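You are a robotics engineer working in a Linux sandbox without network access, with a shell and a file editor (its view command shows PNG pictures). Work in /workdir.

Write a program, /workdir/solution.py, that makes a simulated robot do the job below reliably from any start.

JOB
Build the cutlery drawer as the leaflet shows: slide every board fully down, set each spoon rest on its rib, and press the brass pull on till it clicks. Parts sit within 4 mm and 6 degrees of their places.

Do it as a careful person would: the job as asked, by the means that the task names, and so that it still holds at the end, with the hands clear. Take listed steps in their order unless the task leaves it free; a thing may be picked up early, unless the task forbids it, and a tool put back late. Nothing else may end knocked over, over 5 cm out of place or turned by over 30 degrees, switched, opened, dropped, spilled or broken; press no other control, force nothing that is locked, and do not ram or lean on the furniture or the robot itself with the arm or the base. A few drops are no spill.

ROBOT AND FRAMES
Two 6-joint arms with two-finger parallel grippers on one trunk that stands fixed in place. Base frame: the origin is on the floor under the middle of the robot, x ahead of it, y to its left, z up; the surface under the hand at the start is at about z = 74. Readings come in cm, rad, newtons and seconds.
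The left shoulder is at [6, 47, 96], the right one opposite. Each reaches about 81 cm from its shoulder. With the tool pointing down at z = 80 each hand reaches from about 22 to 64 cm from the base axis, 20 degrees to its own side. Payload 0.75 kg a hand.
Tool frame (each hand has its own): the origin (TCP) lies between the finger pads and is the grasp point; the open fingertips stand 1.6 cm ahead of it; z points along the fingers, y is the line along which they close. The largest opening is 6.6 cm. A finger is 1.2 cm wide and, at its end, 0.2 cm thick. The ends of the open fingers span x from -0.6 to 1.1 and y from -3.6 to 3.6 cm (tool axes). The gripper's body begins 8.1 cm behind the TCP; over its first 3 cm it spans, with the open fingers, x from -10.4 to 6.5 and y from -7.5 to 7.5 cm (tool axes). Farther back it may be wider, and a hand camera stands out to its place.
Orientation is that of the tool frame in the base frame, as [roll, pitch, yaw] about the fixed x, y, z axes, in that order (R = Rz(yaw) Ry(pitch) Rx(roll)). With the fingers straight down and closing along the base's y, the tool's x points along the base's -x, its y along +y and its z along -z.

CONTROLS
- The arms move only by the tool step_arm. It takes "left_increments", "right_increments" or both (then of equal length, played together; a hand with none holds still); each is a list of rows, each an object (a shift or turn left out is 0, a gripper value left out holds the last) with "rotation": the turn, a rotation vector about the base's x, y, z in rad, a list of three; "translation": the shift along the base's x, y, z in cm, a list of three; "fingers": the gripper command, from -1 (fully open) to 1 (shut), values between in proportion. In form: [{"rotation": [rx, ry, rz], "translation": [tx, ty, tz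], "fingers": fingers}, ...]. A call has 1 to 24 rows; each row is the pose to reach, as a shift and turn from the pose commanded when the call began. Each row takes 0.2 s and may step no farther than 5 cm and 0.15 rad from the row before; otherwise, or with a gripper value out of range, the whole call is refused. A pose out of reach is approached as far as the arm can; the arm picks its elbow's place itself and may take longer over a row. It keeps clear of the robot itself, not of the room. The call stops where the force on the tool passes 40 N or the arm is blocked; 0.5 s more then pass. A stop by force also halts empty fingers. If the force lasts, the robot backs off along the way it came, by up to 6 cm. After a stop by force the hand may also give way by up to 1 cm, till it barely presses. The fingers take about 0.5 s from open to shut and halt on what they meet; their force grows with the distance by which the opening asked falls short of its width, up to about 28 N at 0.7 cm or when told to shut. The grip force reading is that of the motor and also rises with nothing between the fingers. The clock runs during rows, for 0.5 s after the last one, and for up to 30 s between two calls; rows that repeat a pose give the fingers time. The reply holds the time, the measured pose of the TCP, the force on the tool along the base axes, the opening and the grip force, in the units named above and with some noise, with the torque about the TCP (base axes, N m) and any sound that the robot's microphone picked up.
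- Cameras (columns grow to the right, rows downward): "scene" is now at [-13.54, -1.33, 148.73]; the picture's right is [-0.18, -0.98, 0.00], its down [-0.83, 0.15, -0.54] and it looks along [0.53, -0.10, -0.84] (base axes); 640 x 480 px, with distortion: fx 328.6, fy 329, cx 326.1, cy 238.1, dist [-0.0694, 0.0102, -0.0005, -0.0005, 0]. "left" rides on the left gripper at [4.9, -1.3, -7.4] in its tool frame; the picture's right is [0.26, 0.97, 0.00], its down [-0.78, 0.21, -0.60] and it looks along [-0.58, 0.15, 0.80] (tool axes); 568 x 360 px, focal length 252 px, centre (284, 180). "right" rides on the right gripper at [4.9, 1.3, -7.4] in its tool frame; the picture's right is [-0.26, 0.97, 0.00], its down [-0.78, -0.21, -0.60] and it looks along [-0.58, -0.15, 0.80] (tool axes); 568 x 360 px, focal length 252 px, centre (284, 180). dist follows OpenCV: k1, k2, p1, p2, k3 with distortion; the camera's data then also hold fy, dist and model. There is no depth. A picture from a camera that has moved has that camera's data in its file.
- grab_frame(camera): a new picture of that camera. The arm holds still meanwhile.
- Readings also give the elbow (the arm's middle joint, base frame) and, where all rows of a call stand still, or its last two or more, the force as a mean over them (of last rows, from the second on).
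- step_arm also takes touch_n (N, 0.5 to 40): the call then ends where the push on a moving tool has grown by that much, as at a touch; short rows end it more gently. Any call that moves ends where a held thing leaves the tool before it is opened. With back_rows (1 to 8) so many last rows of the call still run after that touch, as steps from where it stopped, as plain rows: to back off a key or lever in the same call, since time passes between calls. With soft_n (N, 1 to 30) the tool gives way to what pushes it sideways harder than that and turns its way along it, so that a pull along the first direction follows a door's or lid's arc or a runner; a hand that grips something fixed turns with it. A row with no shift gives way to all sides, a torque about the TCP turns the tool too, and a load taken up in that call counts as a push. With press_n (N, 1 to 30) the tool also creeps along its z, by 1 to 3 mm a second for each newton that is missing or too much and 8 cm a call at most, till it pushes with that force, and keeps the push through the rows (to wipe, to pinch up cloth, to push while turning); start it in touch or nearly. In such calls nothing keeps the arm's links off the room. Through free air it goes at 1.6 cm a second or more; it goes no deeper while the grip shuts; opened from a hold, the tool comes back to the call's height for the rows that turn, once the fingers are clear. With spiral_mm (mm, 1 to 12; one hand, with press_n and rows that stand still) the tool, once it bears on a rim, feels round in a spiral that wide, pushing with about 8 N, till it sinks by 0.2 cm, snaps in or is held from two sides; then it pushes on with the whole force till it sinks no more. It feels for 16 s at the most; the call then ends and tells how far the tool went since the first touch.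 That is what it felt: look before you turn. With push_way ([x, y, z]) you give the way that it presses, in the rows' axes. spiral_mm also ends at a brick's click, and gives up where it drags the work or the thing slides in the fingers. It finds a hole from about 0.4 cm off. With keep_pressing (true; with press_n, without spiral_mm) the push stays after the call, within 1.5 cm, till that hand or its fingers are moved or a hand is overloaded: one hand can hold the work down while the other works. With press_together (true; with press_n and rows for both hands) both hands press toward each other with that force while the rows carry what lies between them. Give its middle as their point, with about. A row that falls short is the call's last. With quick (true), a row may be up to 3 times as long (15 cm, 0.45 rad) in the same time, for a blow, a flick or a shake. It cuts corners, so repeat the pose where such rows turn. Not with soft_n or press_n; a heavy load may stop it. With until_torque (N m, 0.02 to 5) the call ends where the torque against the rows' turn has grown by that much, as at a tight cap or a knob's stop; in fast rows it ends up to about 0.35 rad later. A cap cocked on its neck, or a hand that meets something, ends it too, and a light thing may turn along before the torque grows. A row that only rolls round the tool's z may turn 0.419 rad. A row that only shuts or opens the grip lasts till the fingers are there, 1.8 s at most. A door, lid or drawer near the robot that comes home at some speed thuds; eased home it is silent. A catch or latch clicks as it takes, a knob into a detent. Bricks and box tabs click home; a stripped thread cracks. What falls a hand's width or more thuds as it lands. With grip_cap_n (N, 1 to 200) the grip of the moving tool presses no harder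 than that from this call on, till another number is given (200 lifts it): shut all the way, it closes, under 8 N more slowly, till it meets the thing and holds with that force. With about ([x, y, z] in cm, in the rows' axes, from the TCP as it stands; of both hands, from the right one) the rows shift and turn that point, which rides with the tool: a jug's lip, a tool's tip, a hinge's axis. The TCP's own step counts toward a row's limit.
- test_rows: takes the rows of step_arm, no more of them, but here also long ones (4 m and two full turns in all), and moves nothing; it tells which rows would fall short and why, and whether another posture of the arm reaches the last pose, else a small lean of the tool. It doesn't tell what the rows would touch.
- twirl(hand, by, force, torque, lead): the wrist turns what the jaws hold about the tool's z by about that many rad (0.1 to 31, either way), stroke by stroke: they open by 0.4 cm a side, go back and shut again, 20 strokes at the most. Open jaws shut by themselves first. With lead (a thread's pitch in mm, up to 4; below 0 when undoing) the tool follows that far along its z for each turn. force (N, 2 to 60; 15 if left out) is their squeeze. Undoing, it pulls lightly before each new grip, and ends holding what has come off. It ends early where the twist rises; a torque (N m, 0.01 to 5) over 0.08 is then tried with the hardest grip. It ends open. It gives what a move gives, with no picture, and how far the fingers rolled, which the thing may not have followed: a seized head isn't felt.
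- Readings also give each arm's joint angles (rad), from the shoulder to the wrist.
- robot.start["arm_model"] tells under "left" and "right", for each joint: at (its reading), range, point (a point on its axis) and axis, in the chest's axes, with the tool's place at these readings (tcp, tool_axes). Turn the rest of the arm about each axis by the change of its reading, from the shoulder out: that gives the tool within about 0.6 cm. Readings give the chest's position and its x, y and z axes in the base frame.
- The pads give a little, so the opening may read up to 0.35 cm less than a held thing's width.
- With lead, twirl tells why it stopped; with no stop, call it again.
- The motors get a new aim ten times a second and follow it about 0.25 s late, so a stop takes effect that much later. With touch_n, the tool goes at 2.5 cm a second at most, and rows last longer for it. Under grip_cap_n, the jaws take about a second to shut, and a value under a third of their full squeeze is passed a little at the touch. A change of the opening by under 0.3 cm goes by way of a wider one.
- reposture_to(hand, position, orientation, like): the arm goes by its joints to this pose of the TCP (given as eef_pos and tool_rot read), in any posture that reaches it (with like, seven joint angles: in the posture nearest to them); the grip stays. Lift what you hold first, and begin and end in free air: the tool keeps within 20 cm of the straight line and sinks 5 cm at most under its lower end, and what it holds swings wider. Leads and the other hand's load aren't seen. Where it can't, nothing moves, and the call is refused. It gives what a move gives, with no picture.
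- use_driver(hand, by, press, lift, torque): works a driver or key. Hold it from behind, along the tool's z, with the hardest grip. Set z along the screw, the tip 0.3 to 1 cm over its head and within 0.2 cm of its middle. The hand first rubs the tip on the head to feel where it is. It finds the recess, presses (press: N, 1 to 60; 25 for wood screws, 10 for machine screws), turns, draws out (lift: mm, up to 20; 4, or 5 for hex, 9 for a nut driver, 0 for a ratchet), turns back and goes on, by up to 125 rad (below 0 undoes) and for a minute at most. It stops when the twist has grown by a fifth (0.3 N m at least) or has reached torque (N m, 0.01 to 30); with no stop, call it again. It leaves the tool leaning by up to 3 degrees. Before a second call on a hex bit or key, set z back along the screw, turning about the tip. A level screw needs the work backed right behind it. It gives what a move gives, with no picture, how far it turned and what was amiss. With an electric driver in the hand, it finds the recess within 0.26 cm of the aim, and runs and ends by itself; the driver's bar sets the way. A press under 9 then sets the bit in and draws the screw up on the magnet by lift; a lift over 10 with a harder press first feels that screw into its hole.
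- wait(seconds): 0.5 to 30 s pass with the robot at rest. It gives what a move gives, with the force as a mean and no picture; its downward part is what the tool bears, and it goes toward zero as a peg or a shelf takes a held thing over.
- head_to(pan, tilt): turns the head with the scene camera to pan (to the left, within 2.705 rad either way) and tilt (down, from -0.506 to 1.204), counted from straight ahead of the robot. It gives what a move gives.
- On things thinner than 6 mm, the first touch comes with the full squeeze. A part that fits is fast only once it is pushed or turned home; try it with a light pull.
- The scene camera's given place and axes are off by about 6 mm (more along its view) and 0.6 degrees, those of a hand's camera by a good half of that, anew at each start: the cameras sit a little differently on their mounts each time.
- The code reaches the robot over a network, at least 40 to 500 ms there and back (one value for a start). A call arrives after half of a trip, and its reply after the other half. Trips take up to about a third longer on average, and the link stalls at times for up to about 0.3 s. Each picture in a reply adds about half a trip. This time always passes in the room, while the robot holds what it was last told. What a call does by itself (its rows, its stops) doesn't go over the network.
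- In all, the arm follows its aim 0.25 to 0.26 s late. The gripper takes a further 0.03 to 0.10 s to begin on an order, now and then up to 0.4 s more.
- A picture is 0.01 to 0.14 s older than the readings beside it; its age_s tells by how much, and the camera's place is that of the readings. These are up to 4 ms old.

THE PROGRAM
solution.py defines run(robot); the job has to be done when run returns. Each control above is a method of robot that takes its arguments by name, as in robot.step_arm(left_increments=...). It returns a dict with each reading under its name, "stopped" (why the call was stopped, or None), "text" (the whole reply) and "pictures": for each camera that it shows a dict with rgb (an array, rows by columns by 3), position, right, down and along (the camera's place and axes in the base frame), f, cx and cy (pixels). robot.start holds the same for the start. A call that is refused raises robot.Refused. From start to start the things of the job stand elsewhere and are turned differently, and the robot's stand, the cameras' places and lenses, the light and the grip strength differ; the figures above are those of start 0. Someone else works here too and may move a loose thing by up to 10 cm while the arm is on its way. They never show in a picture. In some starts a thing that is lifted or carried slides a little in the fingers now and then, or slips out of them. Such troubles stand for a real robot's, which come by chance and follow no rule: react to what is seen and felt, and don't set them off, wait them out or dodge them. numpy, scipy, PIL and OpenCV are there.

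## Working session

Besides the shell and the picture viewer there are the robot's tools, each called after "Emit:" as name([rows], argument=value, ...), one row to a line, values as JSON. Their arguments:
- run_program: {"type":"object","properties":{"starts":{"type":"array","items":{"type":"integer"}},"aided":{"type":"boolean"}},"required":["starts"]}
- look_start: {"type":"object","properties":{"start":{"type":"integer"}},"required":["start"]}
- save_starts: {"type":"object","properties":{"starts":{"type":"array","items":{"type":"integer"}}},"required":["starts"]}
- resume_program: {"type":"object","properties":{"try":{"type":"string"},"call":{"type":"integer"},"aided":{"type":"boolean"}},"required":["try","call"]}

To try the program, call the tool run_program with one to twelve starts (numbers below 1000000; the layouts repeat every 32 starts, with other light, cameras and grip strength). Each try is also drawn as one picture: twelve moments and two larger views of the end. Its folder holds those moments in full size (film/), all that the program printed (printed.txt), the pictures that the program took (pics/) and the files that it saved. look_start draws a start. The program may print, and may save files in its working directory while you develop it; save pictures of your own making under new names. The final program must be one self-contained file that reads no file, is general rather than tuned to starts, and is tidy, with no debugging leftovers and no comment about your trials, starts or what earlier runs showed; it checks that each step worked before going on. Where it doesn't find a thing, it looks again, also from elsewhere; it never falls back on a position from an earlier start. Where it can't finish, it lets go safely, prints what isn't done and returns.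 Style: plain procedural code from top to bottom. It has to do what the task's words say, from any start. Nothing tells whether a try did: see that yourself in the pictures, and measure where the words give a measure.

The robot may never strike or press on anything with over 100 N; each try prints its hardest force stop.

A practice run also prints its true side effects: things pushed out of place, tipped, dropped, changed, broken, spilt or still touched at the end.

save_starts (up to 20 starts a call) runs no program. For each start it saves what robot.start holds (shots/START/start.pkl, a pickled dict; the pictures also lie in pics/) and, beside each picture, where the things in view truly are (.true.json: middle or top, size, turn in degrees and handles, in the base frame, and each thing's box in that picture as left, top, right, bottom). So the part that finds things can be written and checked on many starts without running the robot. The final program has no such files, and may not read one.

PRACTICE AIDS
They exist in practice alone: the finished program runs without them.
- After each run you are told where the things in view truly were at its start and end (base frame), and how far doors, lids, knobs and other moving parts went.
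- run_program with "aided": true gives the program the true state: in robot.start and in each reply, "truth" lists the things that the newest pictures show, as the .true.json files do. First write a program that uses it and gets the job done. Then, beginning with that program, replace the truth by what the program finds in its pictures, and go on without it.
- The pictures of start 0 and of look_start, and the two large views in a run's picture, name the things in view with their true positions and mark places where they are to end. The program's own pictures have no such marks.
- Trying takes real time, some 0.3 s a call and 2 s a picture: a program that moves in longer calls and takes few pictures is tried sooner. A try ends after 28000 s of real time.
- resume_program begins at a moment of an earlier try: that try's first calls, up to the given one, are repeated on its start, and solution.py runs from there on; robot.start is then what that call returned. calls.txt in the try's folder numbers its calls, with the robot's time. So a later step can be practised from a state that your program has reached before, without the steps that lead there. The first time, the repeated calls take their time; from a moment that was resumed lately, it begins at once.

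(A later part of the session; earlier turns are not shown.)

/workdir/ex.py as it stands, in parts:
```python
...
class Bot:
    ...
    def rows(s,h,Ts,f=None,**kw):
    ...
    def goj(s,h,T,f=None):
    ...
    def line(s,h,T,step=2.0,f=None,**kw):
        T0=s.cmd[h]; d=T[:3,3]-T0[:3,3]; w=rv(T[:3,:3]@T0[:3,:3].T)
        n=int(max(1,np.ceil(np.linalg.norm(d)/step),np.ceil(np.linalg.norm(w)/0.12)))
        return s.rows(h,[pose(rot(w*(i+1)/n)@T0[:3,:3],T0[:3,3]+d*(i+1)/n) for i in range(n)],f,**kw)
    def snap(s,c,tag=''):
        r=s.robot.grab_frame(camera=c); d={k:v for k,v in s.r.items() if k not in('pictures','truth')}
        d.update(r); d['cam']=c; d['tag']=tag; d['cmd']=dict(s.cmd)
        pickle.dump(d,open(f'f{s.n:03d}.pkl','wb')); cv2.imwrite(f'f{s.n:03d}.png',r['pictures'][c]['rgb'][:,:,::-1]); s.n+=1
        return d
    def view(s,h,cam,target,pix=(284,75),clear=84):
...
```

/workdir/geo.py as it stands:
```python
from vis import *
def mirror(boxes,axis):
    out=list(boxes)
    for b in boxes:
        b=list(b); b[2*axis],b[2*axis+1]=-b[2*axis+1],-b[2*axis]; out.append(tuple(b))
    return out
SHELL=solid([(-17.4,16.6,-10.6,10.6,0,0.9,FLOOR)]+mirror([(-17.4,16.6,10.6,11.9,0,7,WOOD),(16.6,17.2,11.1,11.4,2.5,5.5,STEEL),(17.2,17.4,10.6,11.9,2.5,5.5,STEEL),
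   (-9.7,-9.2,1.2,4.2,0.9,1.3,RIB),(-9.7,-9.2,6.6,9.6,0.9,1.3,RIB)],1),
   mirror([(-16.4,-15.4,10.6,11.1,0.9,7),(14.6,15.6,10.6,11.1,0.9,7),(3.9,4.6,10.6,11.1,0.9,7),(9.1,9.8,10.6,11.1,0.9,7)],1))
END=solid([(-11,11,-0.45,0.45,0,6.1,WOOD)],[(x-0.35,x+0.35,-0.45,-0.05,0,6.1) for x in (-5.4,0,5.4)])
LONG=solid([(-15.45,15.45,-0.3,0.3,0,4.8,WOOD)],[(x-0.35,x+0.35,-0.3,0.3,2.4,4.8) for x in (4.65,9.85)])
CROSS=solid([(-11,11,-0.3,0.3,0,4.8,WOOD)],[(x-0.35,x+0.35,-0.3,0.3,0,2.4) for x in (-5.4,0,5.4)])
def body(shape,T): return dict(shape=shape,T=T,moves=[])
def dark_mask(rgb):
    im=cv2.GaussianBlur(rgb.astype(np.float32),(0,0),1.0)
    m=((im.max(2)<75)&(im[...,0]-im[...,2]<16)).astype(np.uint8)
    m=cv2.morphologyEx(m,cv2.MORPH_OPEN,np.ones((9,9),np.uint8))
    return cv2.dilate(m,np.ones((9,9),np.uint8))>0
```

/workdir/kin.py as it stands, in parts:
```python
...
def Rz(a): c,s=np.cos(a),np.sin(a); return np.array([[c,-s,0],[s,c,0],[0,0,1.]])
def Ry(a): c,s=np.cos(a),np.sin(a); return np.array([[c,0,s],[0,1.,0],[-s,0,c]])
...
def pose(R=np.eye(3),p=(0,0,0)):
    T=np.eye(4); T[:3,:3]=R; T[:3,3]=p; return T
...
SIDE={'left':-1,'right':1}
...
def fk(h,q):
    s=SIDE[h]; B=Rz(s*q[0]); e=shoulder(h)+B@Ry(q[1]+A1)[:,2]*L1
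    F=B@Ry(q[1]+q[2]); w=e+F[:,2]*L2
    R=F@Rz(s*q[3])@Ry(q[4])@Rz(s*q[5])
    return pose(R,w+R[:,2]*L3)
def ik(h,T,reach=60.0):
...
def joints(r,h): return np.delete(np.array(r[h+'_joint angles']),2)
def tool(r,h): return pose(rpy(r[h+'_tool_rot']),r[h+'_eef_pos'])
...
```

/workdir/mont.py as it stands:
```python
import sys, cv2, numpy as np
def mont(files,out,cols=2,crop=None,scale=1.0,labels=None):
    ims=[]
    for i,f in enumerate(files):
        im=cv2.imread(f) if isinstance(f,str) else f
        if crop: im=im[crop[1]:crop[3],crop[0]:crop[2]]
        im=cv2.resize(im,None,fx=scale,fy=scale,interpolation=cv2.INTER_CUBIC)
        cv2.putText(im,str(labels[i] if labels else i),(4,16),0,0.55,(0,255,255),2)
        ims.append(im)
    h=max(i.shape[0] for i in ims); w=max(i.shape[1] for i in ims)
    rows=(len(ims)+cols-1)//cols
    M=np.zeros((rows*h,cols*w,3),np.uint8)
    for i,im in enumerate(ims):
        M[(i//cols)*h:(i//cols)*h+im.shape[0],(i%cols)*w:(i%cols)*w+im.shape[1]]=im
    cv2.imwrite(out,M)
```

View /workdir/v/a.png

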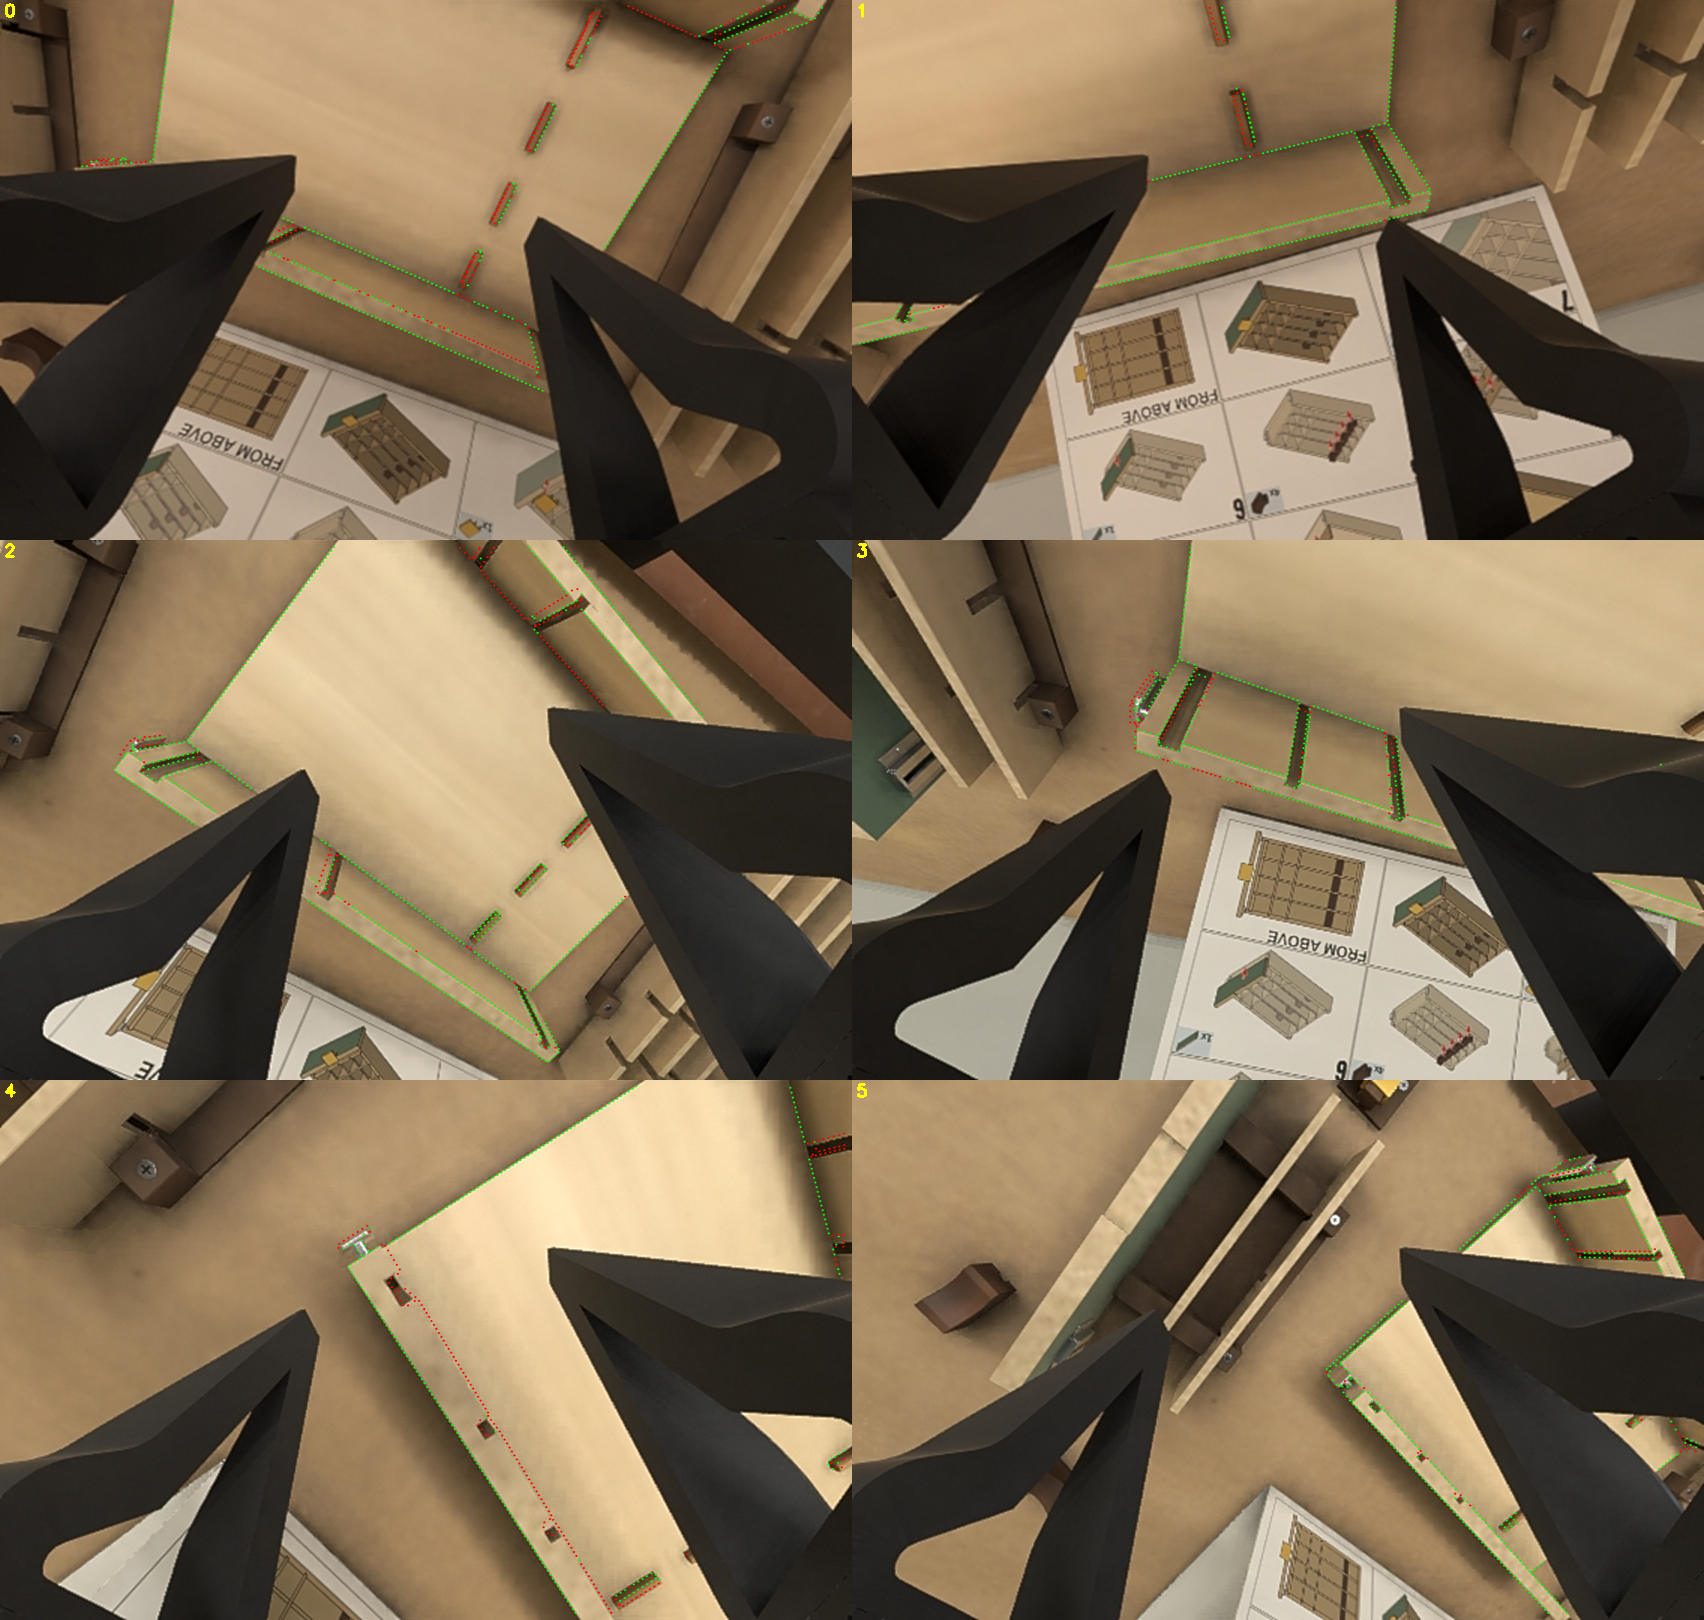

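```bash
cd /workdir; cat > solution.py <<'E'
import sys; sys.path.insert(0,'/workdir')
from ex import *
def run(robot):
    t0=time.time(); b=Bot(robot); rng=np.random.default_rng(int(robot.start['left_eef_pos'][0]*100))
    tr=robot.start['truth']; tr=tr['things'] if isinstance(tr,dict) else tr
    get=lambda n:[t for t in tr if t['name']==n]
    sh=get('drawer shell')[0]; S=lambda x,y,z:np.r_[sh['centre'][:2],74]+Rz(np.radians(sh['yaw']))@[x,y,z]
    park={h:fk(h,np.array([-0.1,-0.3,1.7,0,1.5,0])) for h in SIDE}
    for h in SIDE: b.goj(h,park[h])
    b.snap('scene','park')
    for h in SIDE:
        b.goj(h,fk(h,np.array([0.0,0.1,1.6,0,1.4,0])))
        for f in (-1,-0.5,0,0.3,0.6,0.8,1):
            b.rows(h,[b.cmd[h]]*4,f); b.snap(h,'fingers')
        b.rows(h,[b.cmd[h]]*4,-1)
        tg=[('shell',lambda:S(rng.uniform(-16,16),rng.uniform(-11,11),3))]*14
        names={'left':['grooved end board','long divider']*2,'right':['cross divider','drawer front','drawer front','drawer front','edge pull','edge pull','edge pull','edge pull']}[h]
        for n in names:
            for t in get(n):
                L=max(t['size'][:2])/2*(n!='edge pull'); ax=Rz(np.radians(t['yaw']))[:,int(np.argmax(t['size'][:2]))]
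                tg.append((n,lambda t=t,L=L,ax=ax:np.array(t['centre'])+ax*rng.uniform(-L,L)))
        for n,g in tg:
            for k in range(200):
                p=g(); a=rng.uniform(0,6.28); e=rng.uniform(0.1,1.0); d=rng.uniform(14,24) if n!='edge pull' else rng.uniform(12,17)
                cam=p+d*np.array([np.cos(a)*np.sin(e),np.sin(a)*np.sin(e),np.cos(e)])
                so=sys.stdout; sys.stdout=None
                T=b.view(h,cam,p,pix=(330 if h=='left' else 240,100),clear=84.5)
                sys.stdout=so
                if T is None or T[2,2]>-0.5 or T[0,3]<24 or (T[0,3]>57 and T[1,3]>-35): continue
                q=ik(h,T)
                if abs(q[5])>2.2 or abs(q[3])>1.2: continue
                q0=joints(b.r,h)
                if min(fk(h,q0+(q-q0)*s)[2,3] for s in np.linspace(0,1,10))<84: continue
                b.goj(h,T); b.snap(h,n); break
        b.goj(h,park[h])
    print('real',time.time()-t0)
E
```

```text
(no output)
```

Emit:
run_program(starts=[2,20,22], aided=true)

```text
start 2: the program ran to its end; ended at 247 s after 127 calls; force stops 0; side effects: none; picture: runs/007_start2/film.png
truly, at the start (base frame, cm): drawer shell middle [41.5, -4.3, 77.5], turned -92.0 degrees; grooved end board middle [39.5, 36.5, 77.6], turned -90.0 degrees; grooved end board middle [39.5, 32.5, 77.6], turned -90.0 degrees; long divider middle [39.5, 28.5, 77.0], turned 0.0 degrees; long divider middle [39.5, 24.7, 77.0], turned 0.0 degrees; long divider middle [39.5, 20.9, 77.0], turned 0.0 degrees; cross divider middle [42.5, -30.0, 77.0], turned -90.0 degrees; cross divider middle [42.5, -33.8, 77.0], turned -90.0 degrees; spoon rest middle [32.4, -45.0, 75.3], turned 157.0 degrees; spoon rest middle [31.1, -38.4, 75.3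], turned 7.0 degrees; spoon rest middle [23.4, -45.0, 75.3], turned 178.0 degrees; spoon rest middle [62.0, -15.0, 75.3], turned -149.0 degrees; drawer front middle [61.8, -36.6, 78.2], turned 173.0 degrees; edge pull middle [52.3, -47.3, 74.8], turned -165.0 degrees; drawer leaflet middle [77.0, -14.3, 87.3], turned -87.0 degrees
truly, at the end (base frame, cm): drawer shell middle [41.5, -4.3, 77.5], turned -92.0 degrees; grooved end board middle [39.5, 36.5, 77.6], turned -90.0 degrees; grooved end board middle [39.5, 32.5, 77.6], turned -90.0 degrees; long divider middle [39.5, 28.5, 77.0], turned 0.0 degrees; long divider middle [39.5, 24.7, 77.0], turned 0.0 degrees; long divider middle [39.5, 20.9, 77.0], turned 0.0 degrees; cross divider middle [42.5, -30.0, 77.0], turned -90.0 degrees; cross divider middle [42.5, -33.8, 77.0], turned -90.0 degrees; spoon rest middle [32.4, -45.0, 75.3], turned 157.0 degrees; spoon rest middle [31.1, -38.4, 75.3], turned 7.0 degrees; spoon rest middle [23.4, -45.0, 75.3], turned 178.0 degrees; spoon rest middle [62.0, -15.0, 75.3], turned -149.0 degrees; drawer front middle [61.8, -36.6, 78.2], turned 173.0 degrees; edge pull middle [52.3, -47.3, 74.8], turned -165.0 degrees
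real 298.99760246276855

start 20: the program ran to its end; ended at 200 s after 129 calls; force stops 0; side effects: none; picture: runs/007_start20/film.png
truly, at the start (base frame, cm): drawer shell middle [41.4, -2.5, 77.5], turned -1.0 degrees; grooved end board middle [39.5, 36.5, 77.6], turned -90.0 degrees; grooved end board middle [39.5, 32.5, 77.6], turned -90.0 degrees; long divider middle [39.5, 28.5, 77.0], turned 0.0 degrees; long divider middle [39.5, 24.7, 77.0], turned 0.0 degrees; long divider middle [39.5, 20.9, 77.0], turned 0.0 degrees; cross divider middle [42.5, -30.0, 77.0], turned -90.0 degrees; cross divider middle [42.5, -33.8, 77.0], turned -90.0 degrees; spoon rest middle [36.8, -61.6, 75.3], turned -46.0 degrees; spoon rest middle [44.2, -51.1, 75.3], turned 154.0 degrees; spoon rest middle [64.0, -24.8, 75.3], turned -165.0 degrees; spoon rest middle [60.9, -46.5, 75.3], turned -142.0 degrees; drawer front middle [42.5, -38.5, 78.8], turned -90.0 degrees; edge pull middle [37.3, -54.4, 74.8], turned -118.0 degrees
truly, at the end (base frame, cm): drawer shell middle [41.4, -2.5, 77.5], turned -1.0 degrees; grooved end board middle [39.5, 36.5, 77.6], turned -90.0 degrees; grooved end board middle [39.5, 32.5, 77.6], turned -90.0 degrees; long divider middle [39.5, 28.5, 77.0], turned 0.0 degrees; long divider middle [39.5, 24.7, 77.0], turned 0.0 degrees; long divider middle [39.5, 20.9, 77.0], turned 0.0 degrees; cross divider middle [42.5, -30.0, 77.0], turned -90.0 degrees; cross divider middle [42.5, -33.8, 77.0], turned -90.0 degrees; spoon rest middle [36.8, -61.6, 75.3], turned -46.0 degrees; spoon rest middle [44.2, -51.1, 75.3], turned 154.0 degrees; spoon rest middle [64.0, -24.8, 75.3], turned -165.0 degrees; spoon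 rest middle [60.9, -46.5, 75.3], turned -142.0 degrees; drawer front middle [42.5, -38.5, 78.8], turned -90.0 degrees; edge pull middle [37.3, -54.4, 74.8], turned -118.0 degrees
real 282.59583830833435

start 22: the program ran to its end; ended at 246 s after 126 calls; force stops 0; side effects: none; picture: runs/007_start22/film.png
truly, at the start (base frame, cm): drawer shell middle [36.6, -2.0, 77.5], turned -97.0 degrees; grooved end board middle [39.5, 36.5, 77.6], turned -90.0 degrees; grooved end board middle [39.5, 32.5, 77.6], turned -90.0 degrees; long divider middle [39.5, 28.5, 77.0], turned 0.0 degrees; long divider middle [39.5, 24.7, 77.0], turned 0.0 degrees; long divider middle [39.5, 20.9, 77.0], turned 0.0 degrees; cross divider middle [42.5, -30.0, 77.0], turned -90.0 degrees; cross divider middle [42.5, -33.8, 77.0], turned -90.0 degrees; spoon rest middle [54.2, -48.1, 75.3], turned 81.0 degrees; spoon rest middle [53.1, -57.1, 75.3], turned 57.0 degrees; spoon rest middle [30.3, -53.3, 75.3], turned 61.0 degrees; spoon rest middle [56.4, -22.5, 75.3], turned -109.0 degrees; drawer front middle [42.5, -38.5, 78.8], turned -90.0 degrees; edge pull middle [30.6, -25.4, 74.8], turned -165.0 degrees; drawer leaflet middle [72.9, 4.8, 87.3], turned -91.0 degrees
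truly, at the end (base frame, cm): drawer shell middle [36.6, -2.0, 77.5], turned -97.0 degrees; grooved end board middle [39.5, 36.5, 77.6], turned -90.0 degrees; grooved end board middle [39.5, 32.5, 77.6], turned -90.0 degrees; long divider middle [39.5, 28.5, 77.0], turned 0.0 degrees; long divider middle [39.5, 24.7, 77.0], turned 0.0 degrees; long divider middle [39.5, 20.9, 77.0], turned 0.0 degrees; cross divider middle [42.5, -30.0, 77.0], turned -90.0 degrees; cross divider middle [42.5, -33.8, 77.0], turned -90.0 degrees; spoon rest middle [54.2, -48.1, 75.3], turned 81.0 degrees; spoon rest middle [53.1, -57.1, 75.3], turned 57.0 degrees; spoon rest middle [30.3, -53.3, 75.3], turned 61.0 degrees; spoon rest middle [56.4, -22.5, 75.3], turned -109.0 degrees; drawer front middle [42.5, -38.5, 78.8], turned -90.0 degrees; edge pull middle [30.6, -25.4, 74.8], turned -165.0 degrees
real 299.4888138771057
```

```bash
cd /workdir; ls runs; tail -n 3 runs/00[789]*/printed.txt
```

```text
002_start1
004_start1
005_start23
006_start23
007_start2
007_start20
007_start22
==> runs/007_start2/printed.txt <==
real 298.99760246276855

==> runs/007_start20/printed.txt <==
real 282.59583830833435

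==> runs/007_start22/printed.txt <==
real 299.4888138771057
```

```bash
cd /workdir; cat > t2.py <<'E'
from geo import *
from mont import mont
import glob
def load(run,tag):
    for f in sorted(glob.glob(f'runs/{run}/f*.pkl')):
        d=pickle.load(open(f,'rb'))
        if tag is None or d['tag']==tag: d['file']=f; yield d
def truth(d,name):
    tr=d['truth']; tr=tr['things'] if isinstance(tr,dict) else tr
    return [t for t in tr if t['name']==name]
if __name__=='__main__':
  ims=[];lab=[]
  for run in ('007_start2','007_start20','007_start22'):
    for d in load(run,None):
        if d['cam']!='right': continue
        for t in truth(d,'edge pull'):
            l,tp,r,b=t['box']
            if r-l<60: continue
            v=d['pictures']['right']['rgb'][:,:,::-1]; c=((l+r)//2,(tp+b)//2)
            im=cv2.getRectSubPix(np.ascontiguousarray(v),(140,120),c)
            ims.append(im); lab.append(d['file'][-11:-4])
  print(len(ims)); mont(ims[:20],'v/a.png',5,None,2.4,lab)
E
python3 t2.py
```

```text
Traceback (most recent call last):
  File "/workdir/t2.py", line 17, in <module>
    l,tp,r,b=t['box']
             ~^^^^^^^
KeyError: 'box'
```

View /workdir/v/a.png

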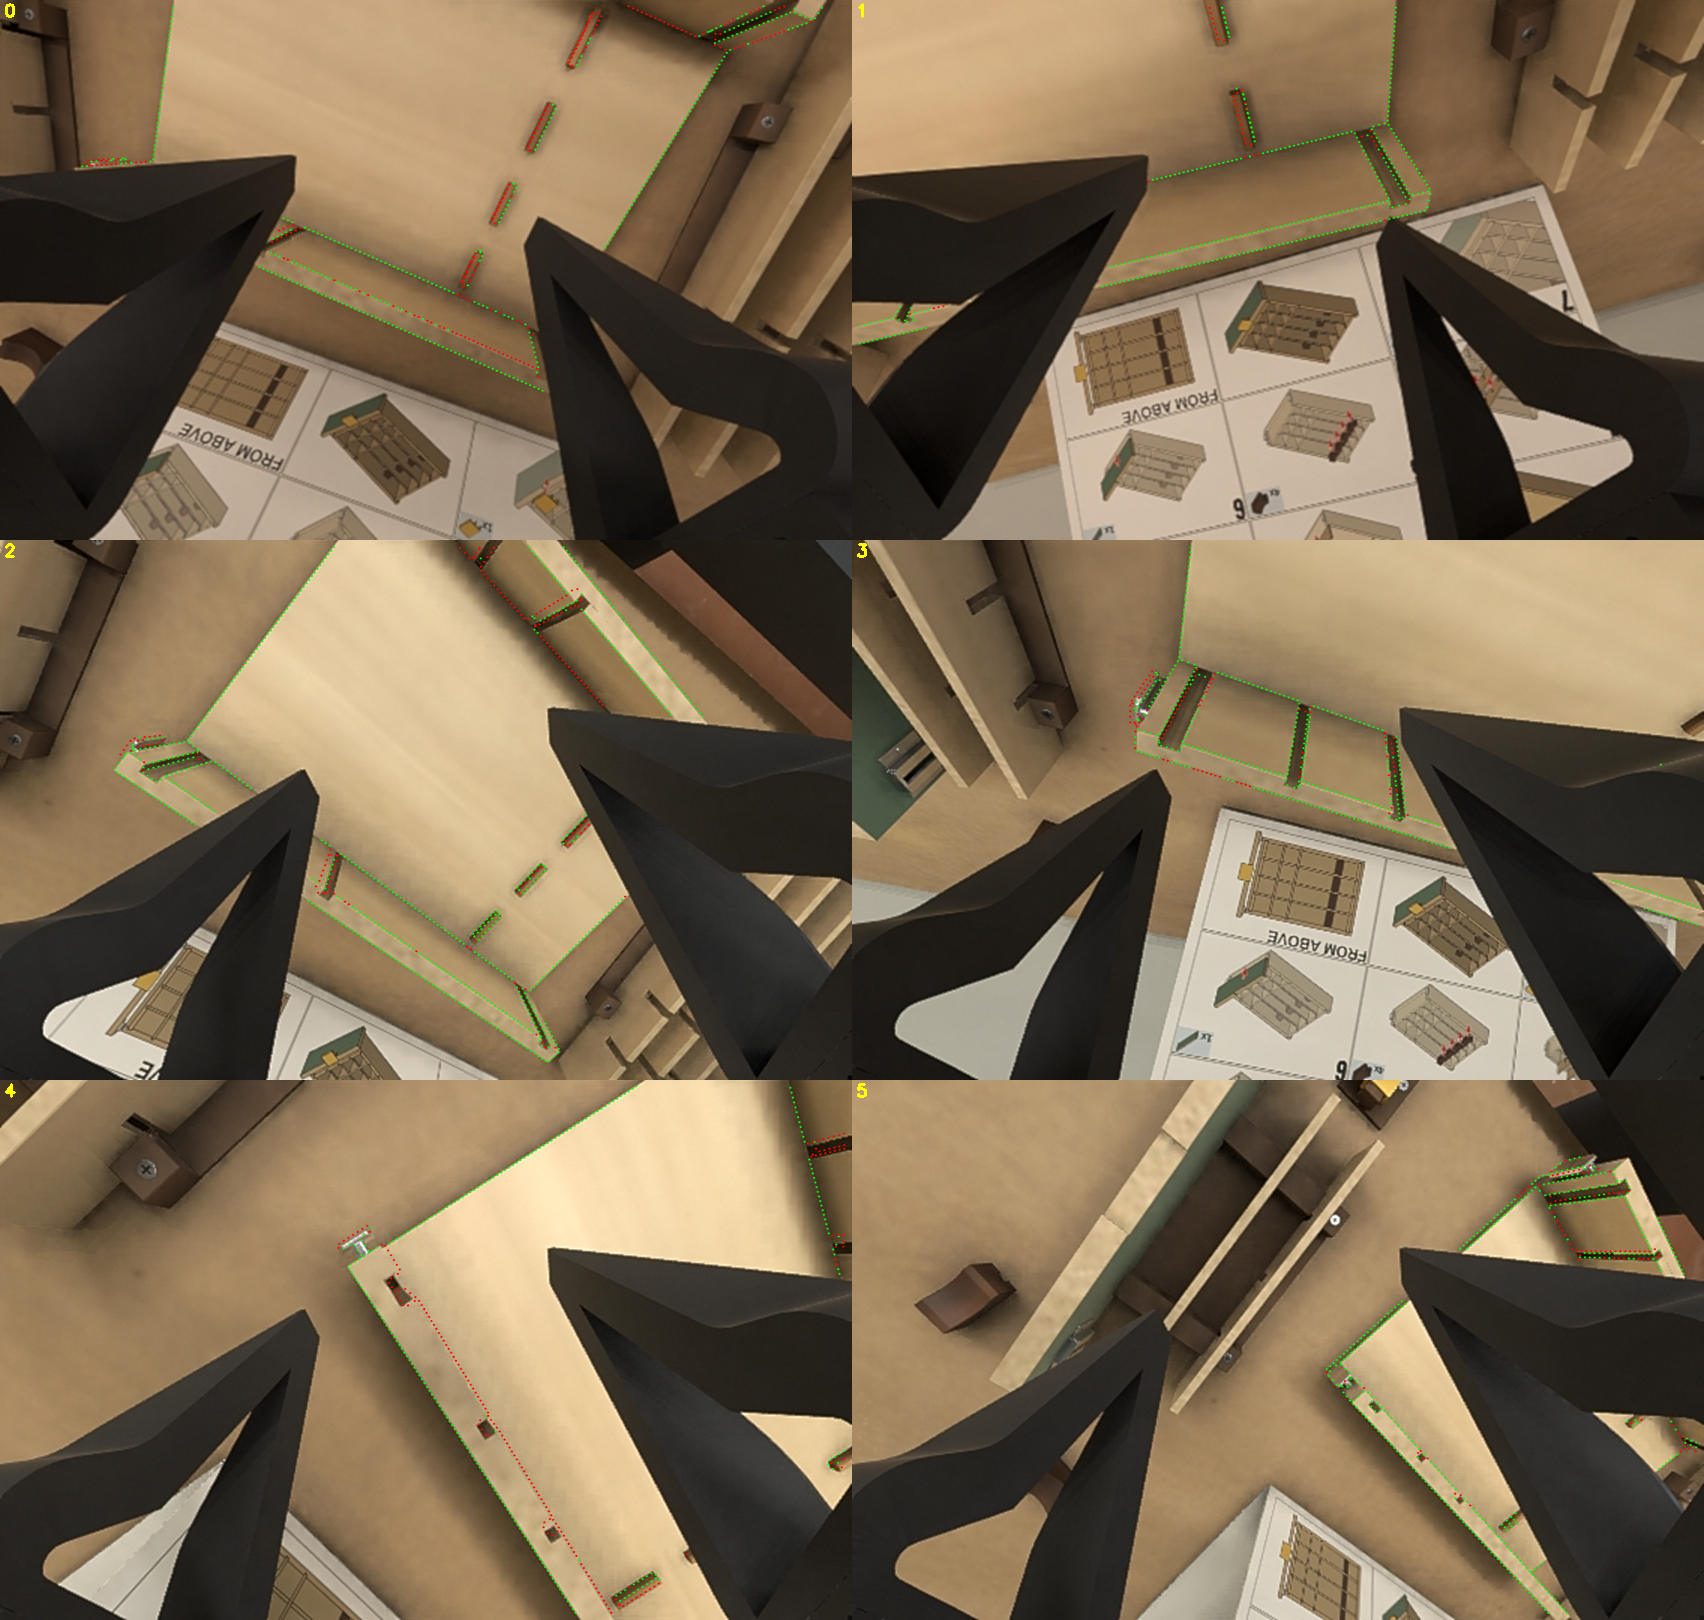

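```bash
cd /workdir; cat > t2.py <<'E'
from geo import *
from mont import mont
import glob
def load(run,tag):
    for f in sorted(glob.glob(f'runs/{run}/f*.pkl')):
        d=pickle.load(open(f,'rb'))
        if tag is None or d['tag']==tag: d['file']=f; yield d
def truth(run,name):
    s=int(run.split('start')[1])%32; th={}
    for c in ['scene','left','right']:
        for t in json.load(open(f'shots/{s}/pics/000_{c}.true.json'))['things']: th[(t['name'],tuple(t['centre']))]=t
    return [t for t in th.values() if t['name']==name]
import json
if __name__=='__main__':
  ims=[];lab=[]
  for run in ('007_start2','007_start20','007_start22'):
    for d in load(run,'edge pull'):
        v=d['pictures']['right']['rgb'][:,:,::-1]
        hsv=cv2.cvtColor(np.ascontiguousarray(v),cv2.COLOR_BGR2HSV); m=(hsv[...,1]>170)&(hsv[...,2]>70)&(hsv[...,0]>16)&(hsv[...,0]<30)
        m[200:]=0; m[:,400:]=0
        c=np.median(np.argwhere(m),0)[::-1] if m.sum()>200 else (245,100)
        im=cv2.getRectSubPix(np.ascontiguousarray(v),(150,130),(int(c[0])+.5,int(c[1])+.5))
        ims.append(im); lab.append(d['file'][-11:-4])
  print(len(ims)); mont(ims[:12],'v/a.png',4,None,2.6,lab)
E
rm v/a.png; python3 t2.py
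```

```text
0Traceback (most recent call last):
  File "/workdir/t2.py", line 24, in <module>
    print(len(ims)); mont(ims[:12],'v/a.png',4,None,2.6,lab)
                     ~~~~^^^^^^^^^^^^^^^^^^^^^^^^^^^^^^^^^^^
  File "/workdir/mont.py", line 10, in mont
    h=max(i.shape[0] for i in ims); w=max(i.shape[1] for i in ims)
ValueError: max() iterable argument is empty
```

View /workdir/v/a.png

```text
The path /workdir/v/a.png does not exist. Please provide a valid path.
```

```bash
cd /workdir; cat > solution.py <<'E'
import sys; sys.path.insert(0,'/workdir')
from ex import *
def run(robot):
    t0=time.time(); b=Bot(robot); h='right'
    tr=robot.start['truth']; tr=tr['things'] if isinstance(tr,dict) else tr
    get=lambda n:[t for t in tr if t['name']==n]
    def via(cam,p,tag,clear,pix=(240,110)):
        T=b.view(h,cam,p,pix=pix,clear=clear)
        if T is None: return
        up=T.copy(); up[2,3]=max(up[2,3],91)
        if ik(h,up) is None: return
        b.goj(h,up); b.line(h,T,3); b.snap(h,tag); b.line(h,up,4)
    fr=get('drawer front')[0]
    if abs(fr['centre'][1]+38.5)<0.2:
        p=np.array(get('edge pull')[0]['centre'])
        for a,e,d in [(180,0.1,14),(180,0.7,14),(180,1.1,15),(215,1.1,15),(255,1.0,15),(150,1.1,15),(120,0.9,15),(77,0.8,15),(167,1.25,17)]:
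            a=np.radians(a); via(p+d*np.array([np.cos(a)*np.sin(e),np.sin(a)*np.sin(e),np.cos(e)]),p,'edge pull',76,(240,135))
        # stiction test
        T=pose(Ry(np.pi),[42,-10,92]); b.goj(h,T)
        def rep(tag):
            print(tag,'dq mrad',(1000*(joints(b.r,h)-ik(h,b.cmd[h]))).round(1),'dp',(tool(b.r,h)[:3,3]-b.cmd[h][:3,3]).round(2),'F',b.r[h+'_force'],b.r['time_s'])
        rep('start'); b.r=robot.wait(seconds=2); rep('wait')
        for ax in range(3):
            for dd in (0.1,0.1,0.1,0.2,0.5,-0.1,-0.1,-0.2,-0.2,-0.4):
                T=T.copy(); T[ax,3]+=dd; b.rows(h,[T]); rep(f'ax{ax} {dd:+}')
        for dd in (0.01,0.01,0.01,0.02,-0.01,-0.01,-0.01,-0.02):
            T=T@pose(Rz(dd)); b.rows(h,[T]); rep(f'roll {dd:+}')
    else:
        F=lambda x,y,z:np.r_[fr['centre'][:2],74]+Rz(np.radians(fr['yaw']))@[x,y,z]
        for c,p in [((-11,11,13),(0,11,3)),((-11,5,13),(0,11,3)),((-11,-11,13),(0,-11,3)),((-4,11,19),(-1,11,4)),((-5,19,14),(0,11,3)),((-12,0,16),(0,0,7))]:
            via(F(*c),F(*p),'front',77.5,(240,125))
    print('real',time.time()-t0)
E
```

```text
(no output)
```

Emit:
run_program(starts=[25,3], aided=true)

```text
start 25: the program ran to its end; ended at 89 s after 76 calls; force stops 0; side effects: none; picture: runs/008_start25/film.png
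truly, at the start (base frame, cm): drawer shell middle [43.6, 2.7, 77.5], turned -173.0 degrees; grooved end board middle [44.5, 36.5, 77.6], turned -90.0 degrees; grooved end board middle [44.5, 32.5, 77.6], turned -90.0 degrees; long divider middle [44.5, 28.5, 77.0], turned 0.0 degrees; long divider middle [44.5, 24.7, 77.0], turned 0.0 degrees; long divider middle [44.5, 20.9, 77.0], turned 0.0 degrees; cross divider middle [47.5, -30.0, 77.0], turned -90.0 degrees; cross divider middle [47.5, -33.8, 77.0], turned -90.0 degrees; spoon rest middle [68.5, -37.7, 75.3], turned 12.0 degrees; spoon rest middle [31.6, -45.6, 75.3], turned -133.0 degrees; spoon rest middle [29.8, -17.4, 75.3], turned -104.0 degrees; spoon rest middle [50.0, -20.0, 75.3], turned -31.0 degrees; drawer front middle [47.5, -38.5, 78.8], turned -90.0 degrees; edge pull middle [48.0, -60.6, 74.8], turned -103.0 degrees
truly, at the end (base frame, cm): drawer shell middle [43.6, 2.7, 77.5], turned -173.0 degrees; grooved end board middle [44.5, 36.5, 77.6], turned -90.0 degrees; grooved end board middle [44.5, 32.5, 77.6], turned -90.0 degrees; long divider middle [44.5, 28.5, 77.0], turned 0.0 degrees; long divider middle [44.5, 24.7, 77.0], turned 0.0 degrees; long divider middle [44.5, 20.9, 77.0], turned 0.0 degrees; cross divider middle [47.5, -30.0, 77.0], turned -90.0 degrees; cross divider middle [47.5, -33.8, 77.0], turned -90.0 degrees; spoon rest middle [68.5, -37.7, 75.3], turned 12.0 degrees; spoon rest middle [31.6, -45.6, 75.3], turned -133.0 degrees; spoon rest middle [29.8, -17.4, 75.3], turned -104.0 degrees; spoon rest middle [50.0, -20.0, 75.3], turned -31.0 degrees; drawer front middle [47.5, -38.5, 78.8], turned -90.0 degrees; edge pull middle [48.0, -60.6, 74.8], turned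 -103.0 degrees; drawer leaflet middle [81.4, 0.3, 87.3], turned -92.0 degrees

ax1 +0.5 dq mrad [ -2.4   1.   15.8 -12.   -7.4  -2.4] dp [ 0.11 -0.46 -0.38] F [-10.5, -11.8, -2.1] 69.9
ax1 -0.1 dq mrad [ -1.1   4.    8.5 -12.   -3.1  -1.1] dp [ 0.12 -0.35 -0.37] F [-3.9, -3.5, 0.2] 70.7
ax1 -0.1 dq mrad [  0.2   7.    3.2 -12.   -0.8   0.2] dp [ 0.12 -0.24 -0.37] F [-3.5, -3.7, -0.7] 71.5
ax1 -0.2 dq mrad [  2.9  12.9  -4.2 -12.   -2.3   2.9] dp [ 0.08 -0.06 -0.51] F [7.6, 7.1, 1.6] 72.3
ax1 -0.2 dq mrad [  5.5  18.8  -5.6 -12.   -0.9   5.5] dp [ 0.01  0.04 -0.75] F [9.2, 10.8, 1.6] 73.2
ax1 -0.4 dq mrad [  6.9  23.4  -1.8 -12.   -1.2   8.9] dp [-0.19  0.04 -1.12] F [12.2, 13.9, -0.3] 74.0
ax2 +0.1 dq mrad [  6.9  22.1   2.4 -12.   -4.    8.9] dp [-0.19  0.05 -1.15] F [12.0, 13.8, -1.3] 74.8
ax2 +0.1 dq mrad [  6.9  17.8   8.6 -12.   -6.9   6.9] dp [-0.24 -0.06 -1.15] F [10.7, 13.0, -1.0] 75.6
ax2 +0.1 dq mrad [  6.9  18.4  11.8 -12.   -5.8   6.9] dp [-0.3  -0.11 -1.25] F [1.2, 2.6, -3.3] 76.4
ax2 +0.2 dq mrad [  6.9  19.8  15.2 -12.   -4.6   6.9] dp [-0.37 -0.18 -1.39] F [-2.7, -2.4, -4.4] 77.2
ax2 +0.5 dq mrad [  6.9  22.9  19.7 -10.   -5.1   6.9] dp [-0.41 -0.26 -1.64] F [-1.0, 0.5, -5.8] 78.0
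ax2 -0.1 dq mrad [  5.9  20.3  15.3 -10.   -2.2   5.9] dp [-0.36 -0.29 -1.51] F [-0.5, 0.5, -5.3] 78.8
ax2 -0.1 dq mrad [  5.9  19.6  13.  -10.   -3.3   5.9] dp [-0.29 -0.21 -1.36] F [4.1, 5.7, -2.6] 79.7
ax2 -0.2 dq mrad [  5.9  18.4   8.5 -10.    0.5   5.9] dp [-0.26 -0.18 -1.14] F [1.8, 3.5, -2.2] 80.5
ax2 -0.2 dq mrad [  5.9  17.1   6.  -10.   -5.7   5.9] dp [-0.16 -0.08 -1.04] F [11.9, 12.5, 0.4] 81.3
ax2 -0.4 dq mrad [  5.9  14.4   0.2 -10.   -2.2   5.9] dp [-0.09  0.   -0.69] F [8.8, 9.8, 1.4] 82.1
roll +0.01 dq mrad [  5.9  14.4   2.2 -10.   -2.2  -3.1] dp [-0.12 -0.04 -0.77] F [9.7, 11.3, -0.5] 82.9
roll +0.01 dq mrad [  5.9  14.4   2.2 -10.   -2.2  -2.1] dp [-0.12 -0.05 -0.77] F [2.0, 1.3, -1.3] 83.7
roll +0.01 dq mrad [  5.9  14.4   2.2 -10.   -2.2  -2.1] dp [-0.12 -0.06 -0.76] F [2.4, 2.9, -1.3] 84.5
roll +0.02 dq mrad [  5.9  14.4   2.2 -10.   -2.2  -3.1] dp [-0.12 -0.06 -0.75] F [1.4, 2.1, -1.7] 85.3
roll -0.01 dq mrad [  5.9  14.4   2.2 -10.   -2.2   6.9] dp [-0.12 -0.06 -0.75] F [1.6, 2.2, -1.4] 86.1
roll -0.01 dq mrad [  5.9  12.4   2.2 -10.   -1.2  10.9] dp [-0.14 -0.09 -0.74] F [-0.7, 1.5, -1.8] 86.9
roll -0.01 dq mrad [  5.9  12.4   2.2 -10.    0.8  13.9] dp [-0.17 -0.12 -0.73] F [1.3, 1.0, -2.2] 87.7
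roll -0.02 dq mrad [ 3.9 12.4  2.2 -7.   0.8  1.9] dp [-0.15 -0.07 -0.7 ] F [2.8, 3.9, -1.0] 88.5
real 68.91491413116455

start 3: the program ran to its end; ended at 18 s after 16 calls; force stops 0; side effects: none; picture: runs/008_start3/film.png
truly, at the start (base frame, cm): drawer shell middle [35.9, -2.8, 77.5], turned -94.0 degrees; grooved end board middle [39.5, 36.5, 77.6], turned -90.0 degrees; grooved end board middle [39.5, 32.5, 77.6], turned -90.0 degrees; long divider middle [39.5, 28.5, 77.0], turned 0.0 degrees; long divider middle [39.5, 24.7, 77.0], turned 0.0 degrees; long divider middle [39.5, 20.9, 77.0], turned 0.0 degrees; cross divider middle [42.5, -30.0, 77.0], turned -90.0 degrees; cross divider middle [42.5, -33.8, 77.0], turned -90.0 degrees; spoon rest middle [28.3, -51.6, 75.3], turned 5.0 degrees; spoon rest middle [55.9, -19.4, 75.3], turned -50.0 degrees; spoon rest middle [40.1, -46.4, 75.3], turned 164.0 degrees; spoon rest middle [53.9, -50.6, 75.3], turned -123.0 degrees; drawer front middle [64.0, -42.7, 78.2], turned -4.0 degrees; edge pull middle [57.6, -26.9, 74.8], turned -15.0 degrees; drawer leaflet middle [74.0, 2.9, 87.3], turned -90.0 degrees
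truly, at the end (base frame, cm): drawer shell middle [35.9, -2.8, 77.5], turned -94.0 degrees; grooved end board middle [39.5, 36.5, 77.6], turned -90.0 degrees; grooved end board middle [39.5, 32.5, 77.6], turned -90.0 degrees; long divider middle [39.5, 28.5, 77.0], turned 0.0 degrees; long divider middle [39.5, 24.7, 77.0], turned 0.0 degrees; long divider middle [39.5, 20.9, 77.0], turned 0.0 degrees; cross divider middle [42.5, -30.0, 77.0], turned -90.0 degrees; cross divider middle [42.5, -33.8, 77.0], turned -90.0 degrees; spoon rest middle [28.3, -51.6, 75.3], turned 5.0 degrees; spoon rest middle [55.9, -19.4, 75.3], turned -50.0 degrees; spoon rest middle [40.1, -46.4, 75.3], turned 164.0 degrees; spoon rest middle [53.9, -50.6, 75.3], turned -123.0 degrees; drawer front middle [64.0, -42.7, 78.2], turned -4.0 degrees; edge pull middle [57.6, -26.9, 74.8], turned -15.0 degrees; drawer leaflet middle [74.0, 2.9, 87.3], turned -90.0 degrees
real 15.212194442749023
```

```bash
cd /workdir; head -22 runs/008_start25/printed.txt | cut -c1-120; python3 -c "
from mont import *
import glob
f=sorted(glob.glob('runs/008_start25/f0*.png'))+sorted(glob.glob('runs/008_start3/f0*.png')); print(len(f))
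mont(f[:12],'v/a.png',3,(130,20,380,220),2.3)"
```

```text
start dq mrad [  5.9 -13.6  35.2  -3.  -20.2  -5.1] dp [-0.45 -0.17 -0.26] F [-10.6, -10.2, -1.6] 55.2
wait dq mrad [  5.9  -9.6  28.2 -10.  -15.2  -0.1] dp [-0.29 -0.24 -0.25] F [-8.4, -10.2, -1.9] 57.8
ax0 +0.1 dq mrad [  7.3  -9.4  28.1 -10.  -15.3   1.3] dp [-0.36 -0.22 -0.26] F [-11.0, -11.2, -1.6] 58.6
ax0 +0.1 dq mrad [  8.7  -5.2  21.  -10.  -12.4   4.7] dp [-0.33 -0.08 -0.27] F [-11.0, -11.1, -3.2] 59.4
ax0 +0.1 dq mrad [ 10.1  -6.   19.9 -10.  -12.5   6.1] dp [-0.38 -0.03 -0.27] F [-11.0, -11.0, -1.6] 60.2
ax0 +0.2 dq mrad [  8.8  -4.7  19.9 -10.  -11.8   8.8] dp [-0.38 -0.01 -0.26] F [-11.7, -11.7, -3.2] 61.0
ax0 +0.5 dq mrad [ 10.6  -9.2  26.4 -10.  -13.8   8.6] dp [-0.46 -0.04 -0.25] F [-12.2, -11.6, -1.6] 61.8
ax0 -0.1 dq mrad [  7.2  -4.3  19.3 -10.  -11.6   5.2] dp [-0.28 -0.07 -0.25] F [-5.0, -4.2, 1.0] 62.6
ax0 -0.1 dq mrad [  5.9  -1.4  12.1 -12.  -11.3   3.9] dp [-0.16 -0.05 -0.25] F [-1.3, -1.0, 0.8] 63.4
ax0 -0.2 dq mrad [  3.2   4.4   5.9 -12.   -9.9   1.2] dp [ 0.05 -0.06 -0.37] F [6.1, 5.7, 2.1] 64.2
ax0 -0.2 dq mrad [  0.4  10.1   4.9 -12.   -7.6   0.4] dp [ 0.13 -0.17 -0.6 ] F [9.9, 8.3, 1.6] 65.1
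ax0 -0.4 dq mrad [ -1.1  21.4   0.2 -12.   -4.2  -1.1] dp [ 0.18 -0.23 -1.08] F [10.2, 8.8, -1.5] 65.9
ax1 +0.1 dq mrad [ -2.4  18.5   5.2 -12.   -4.3  -2.4] dp [ 0.13 -0.37 -1.07] F [5.2, 5.1, -2.0] 66.7
ax1 +0.1 dq mrad [ -2.8  15.6  10.3 -12.   -5.5  -0.8] dp [ 0.05 -0.42 -1.07] F [-1.9, -2.4, -3.1] 67.5
ax1 +0.1 dq mrad [ -2.1  12.7  15.3 -12.   -7.7  -0.1] dp [-0.04 -0.45 -1.05] F [1.1, 0.1, -1.4] 68.3
ax1 +0.2 dq mrad [ -2.8   4.9  20.6 -12.   -7.1  -0.8] dp [-0.01 -0.56 -0.83] F [-6.5, -6.9, -3.1] 69.1
ax1 +0.5 dq mrad [ -2.4   1.   15.8 -12.   -7.4  -2.4] dp [ 0.11 -0.46 -0.38] F [-10.5, -11.8, -2.1] 69.9
ax1 -0.1 dq mrad [ -1.1   4.    8.5 -12.   -3.1  -1.1] dp [ 0.12 -0.35 -0.37] F [-3.9, -3.5, 0.2] 70.7
ax1 -0.1 dq mrad [  0.2   7.    3.2 -12.   -0.8   0.2] dp [ 0.12 -0.24 -0.37] F [-3.5, -3.7, -0.7] 71.5
ax1 -0.2 dq mrad [  2.9  12.9  -4.2 -12.   -2.3   2.9] dp [ 0.08 -0.06 -0.51] F [7.6, 7.1, 1.6] 72.3
ax1 -0.2 dq mrad [  5.5  18.8  -5.6 -12.   -0.9   5.5] dp [ 0.01  0.04 -0.75] F [9.2, 10.8, 1.6] 73.2
ax1 -0.4 dq mrad [  6.9  23.4  -1.8 -12.   -1.2   8.9] dp [-0.19  0.04 -1.12] F [12.2, 13.9, -0.3] 74.0
13
```

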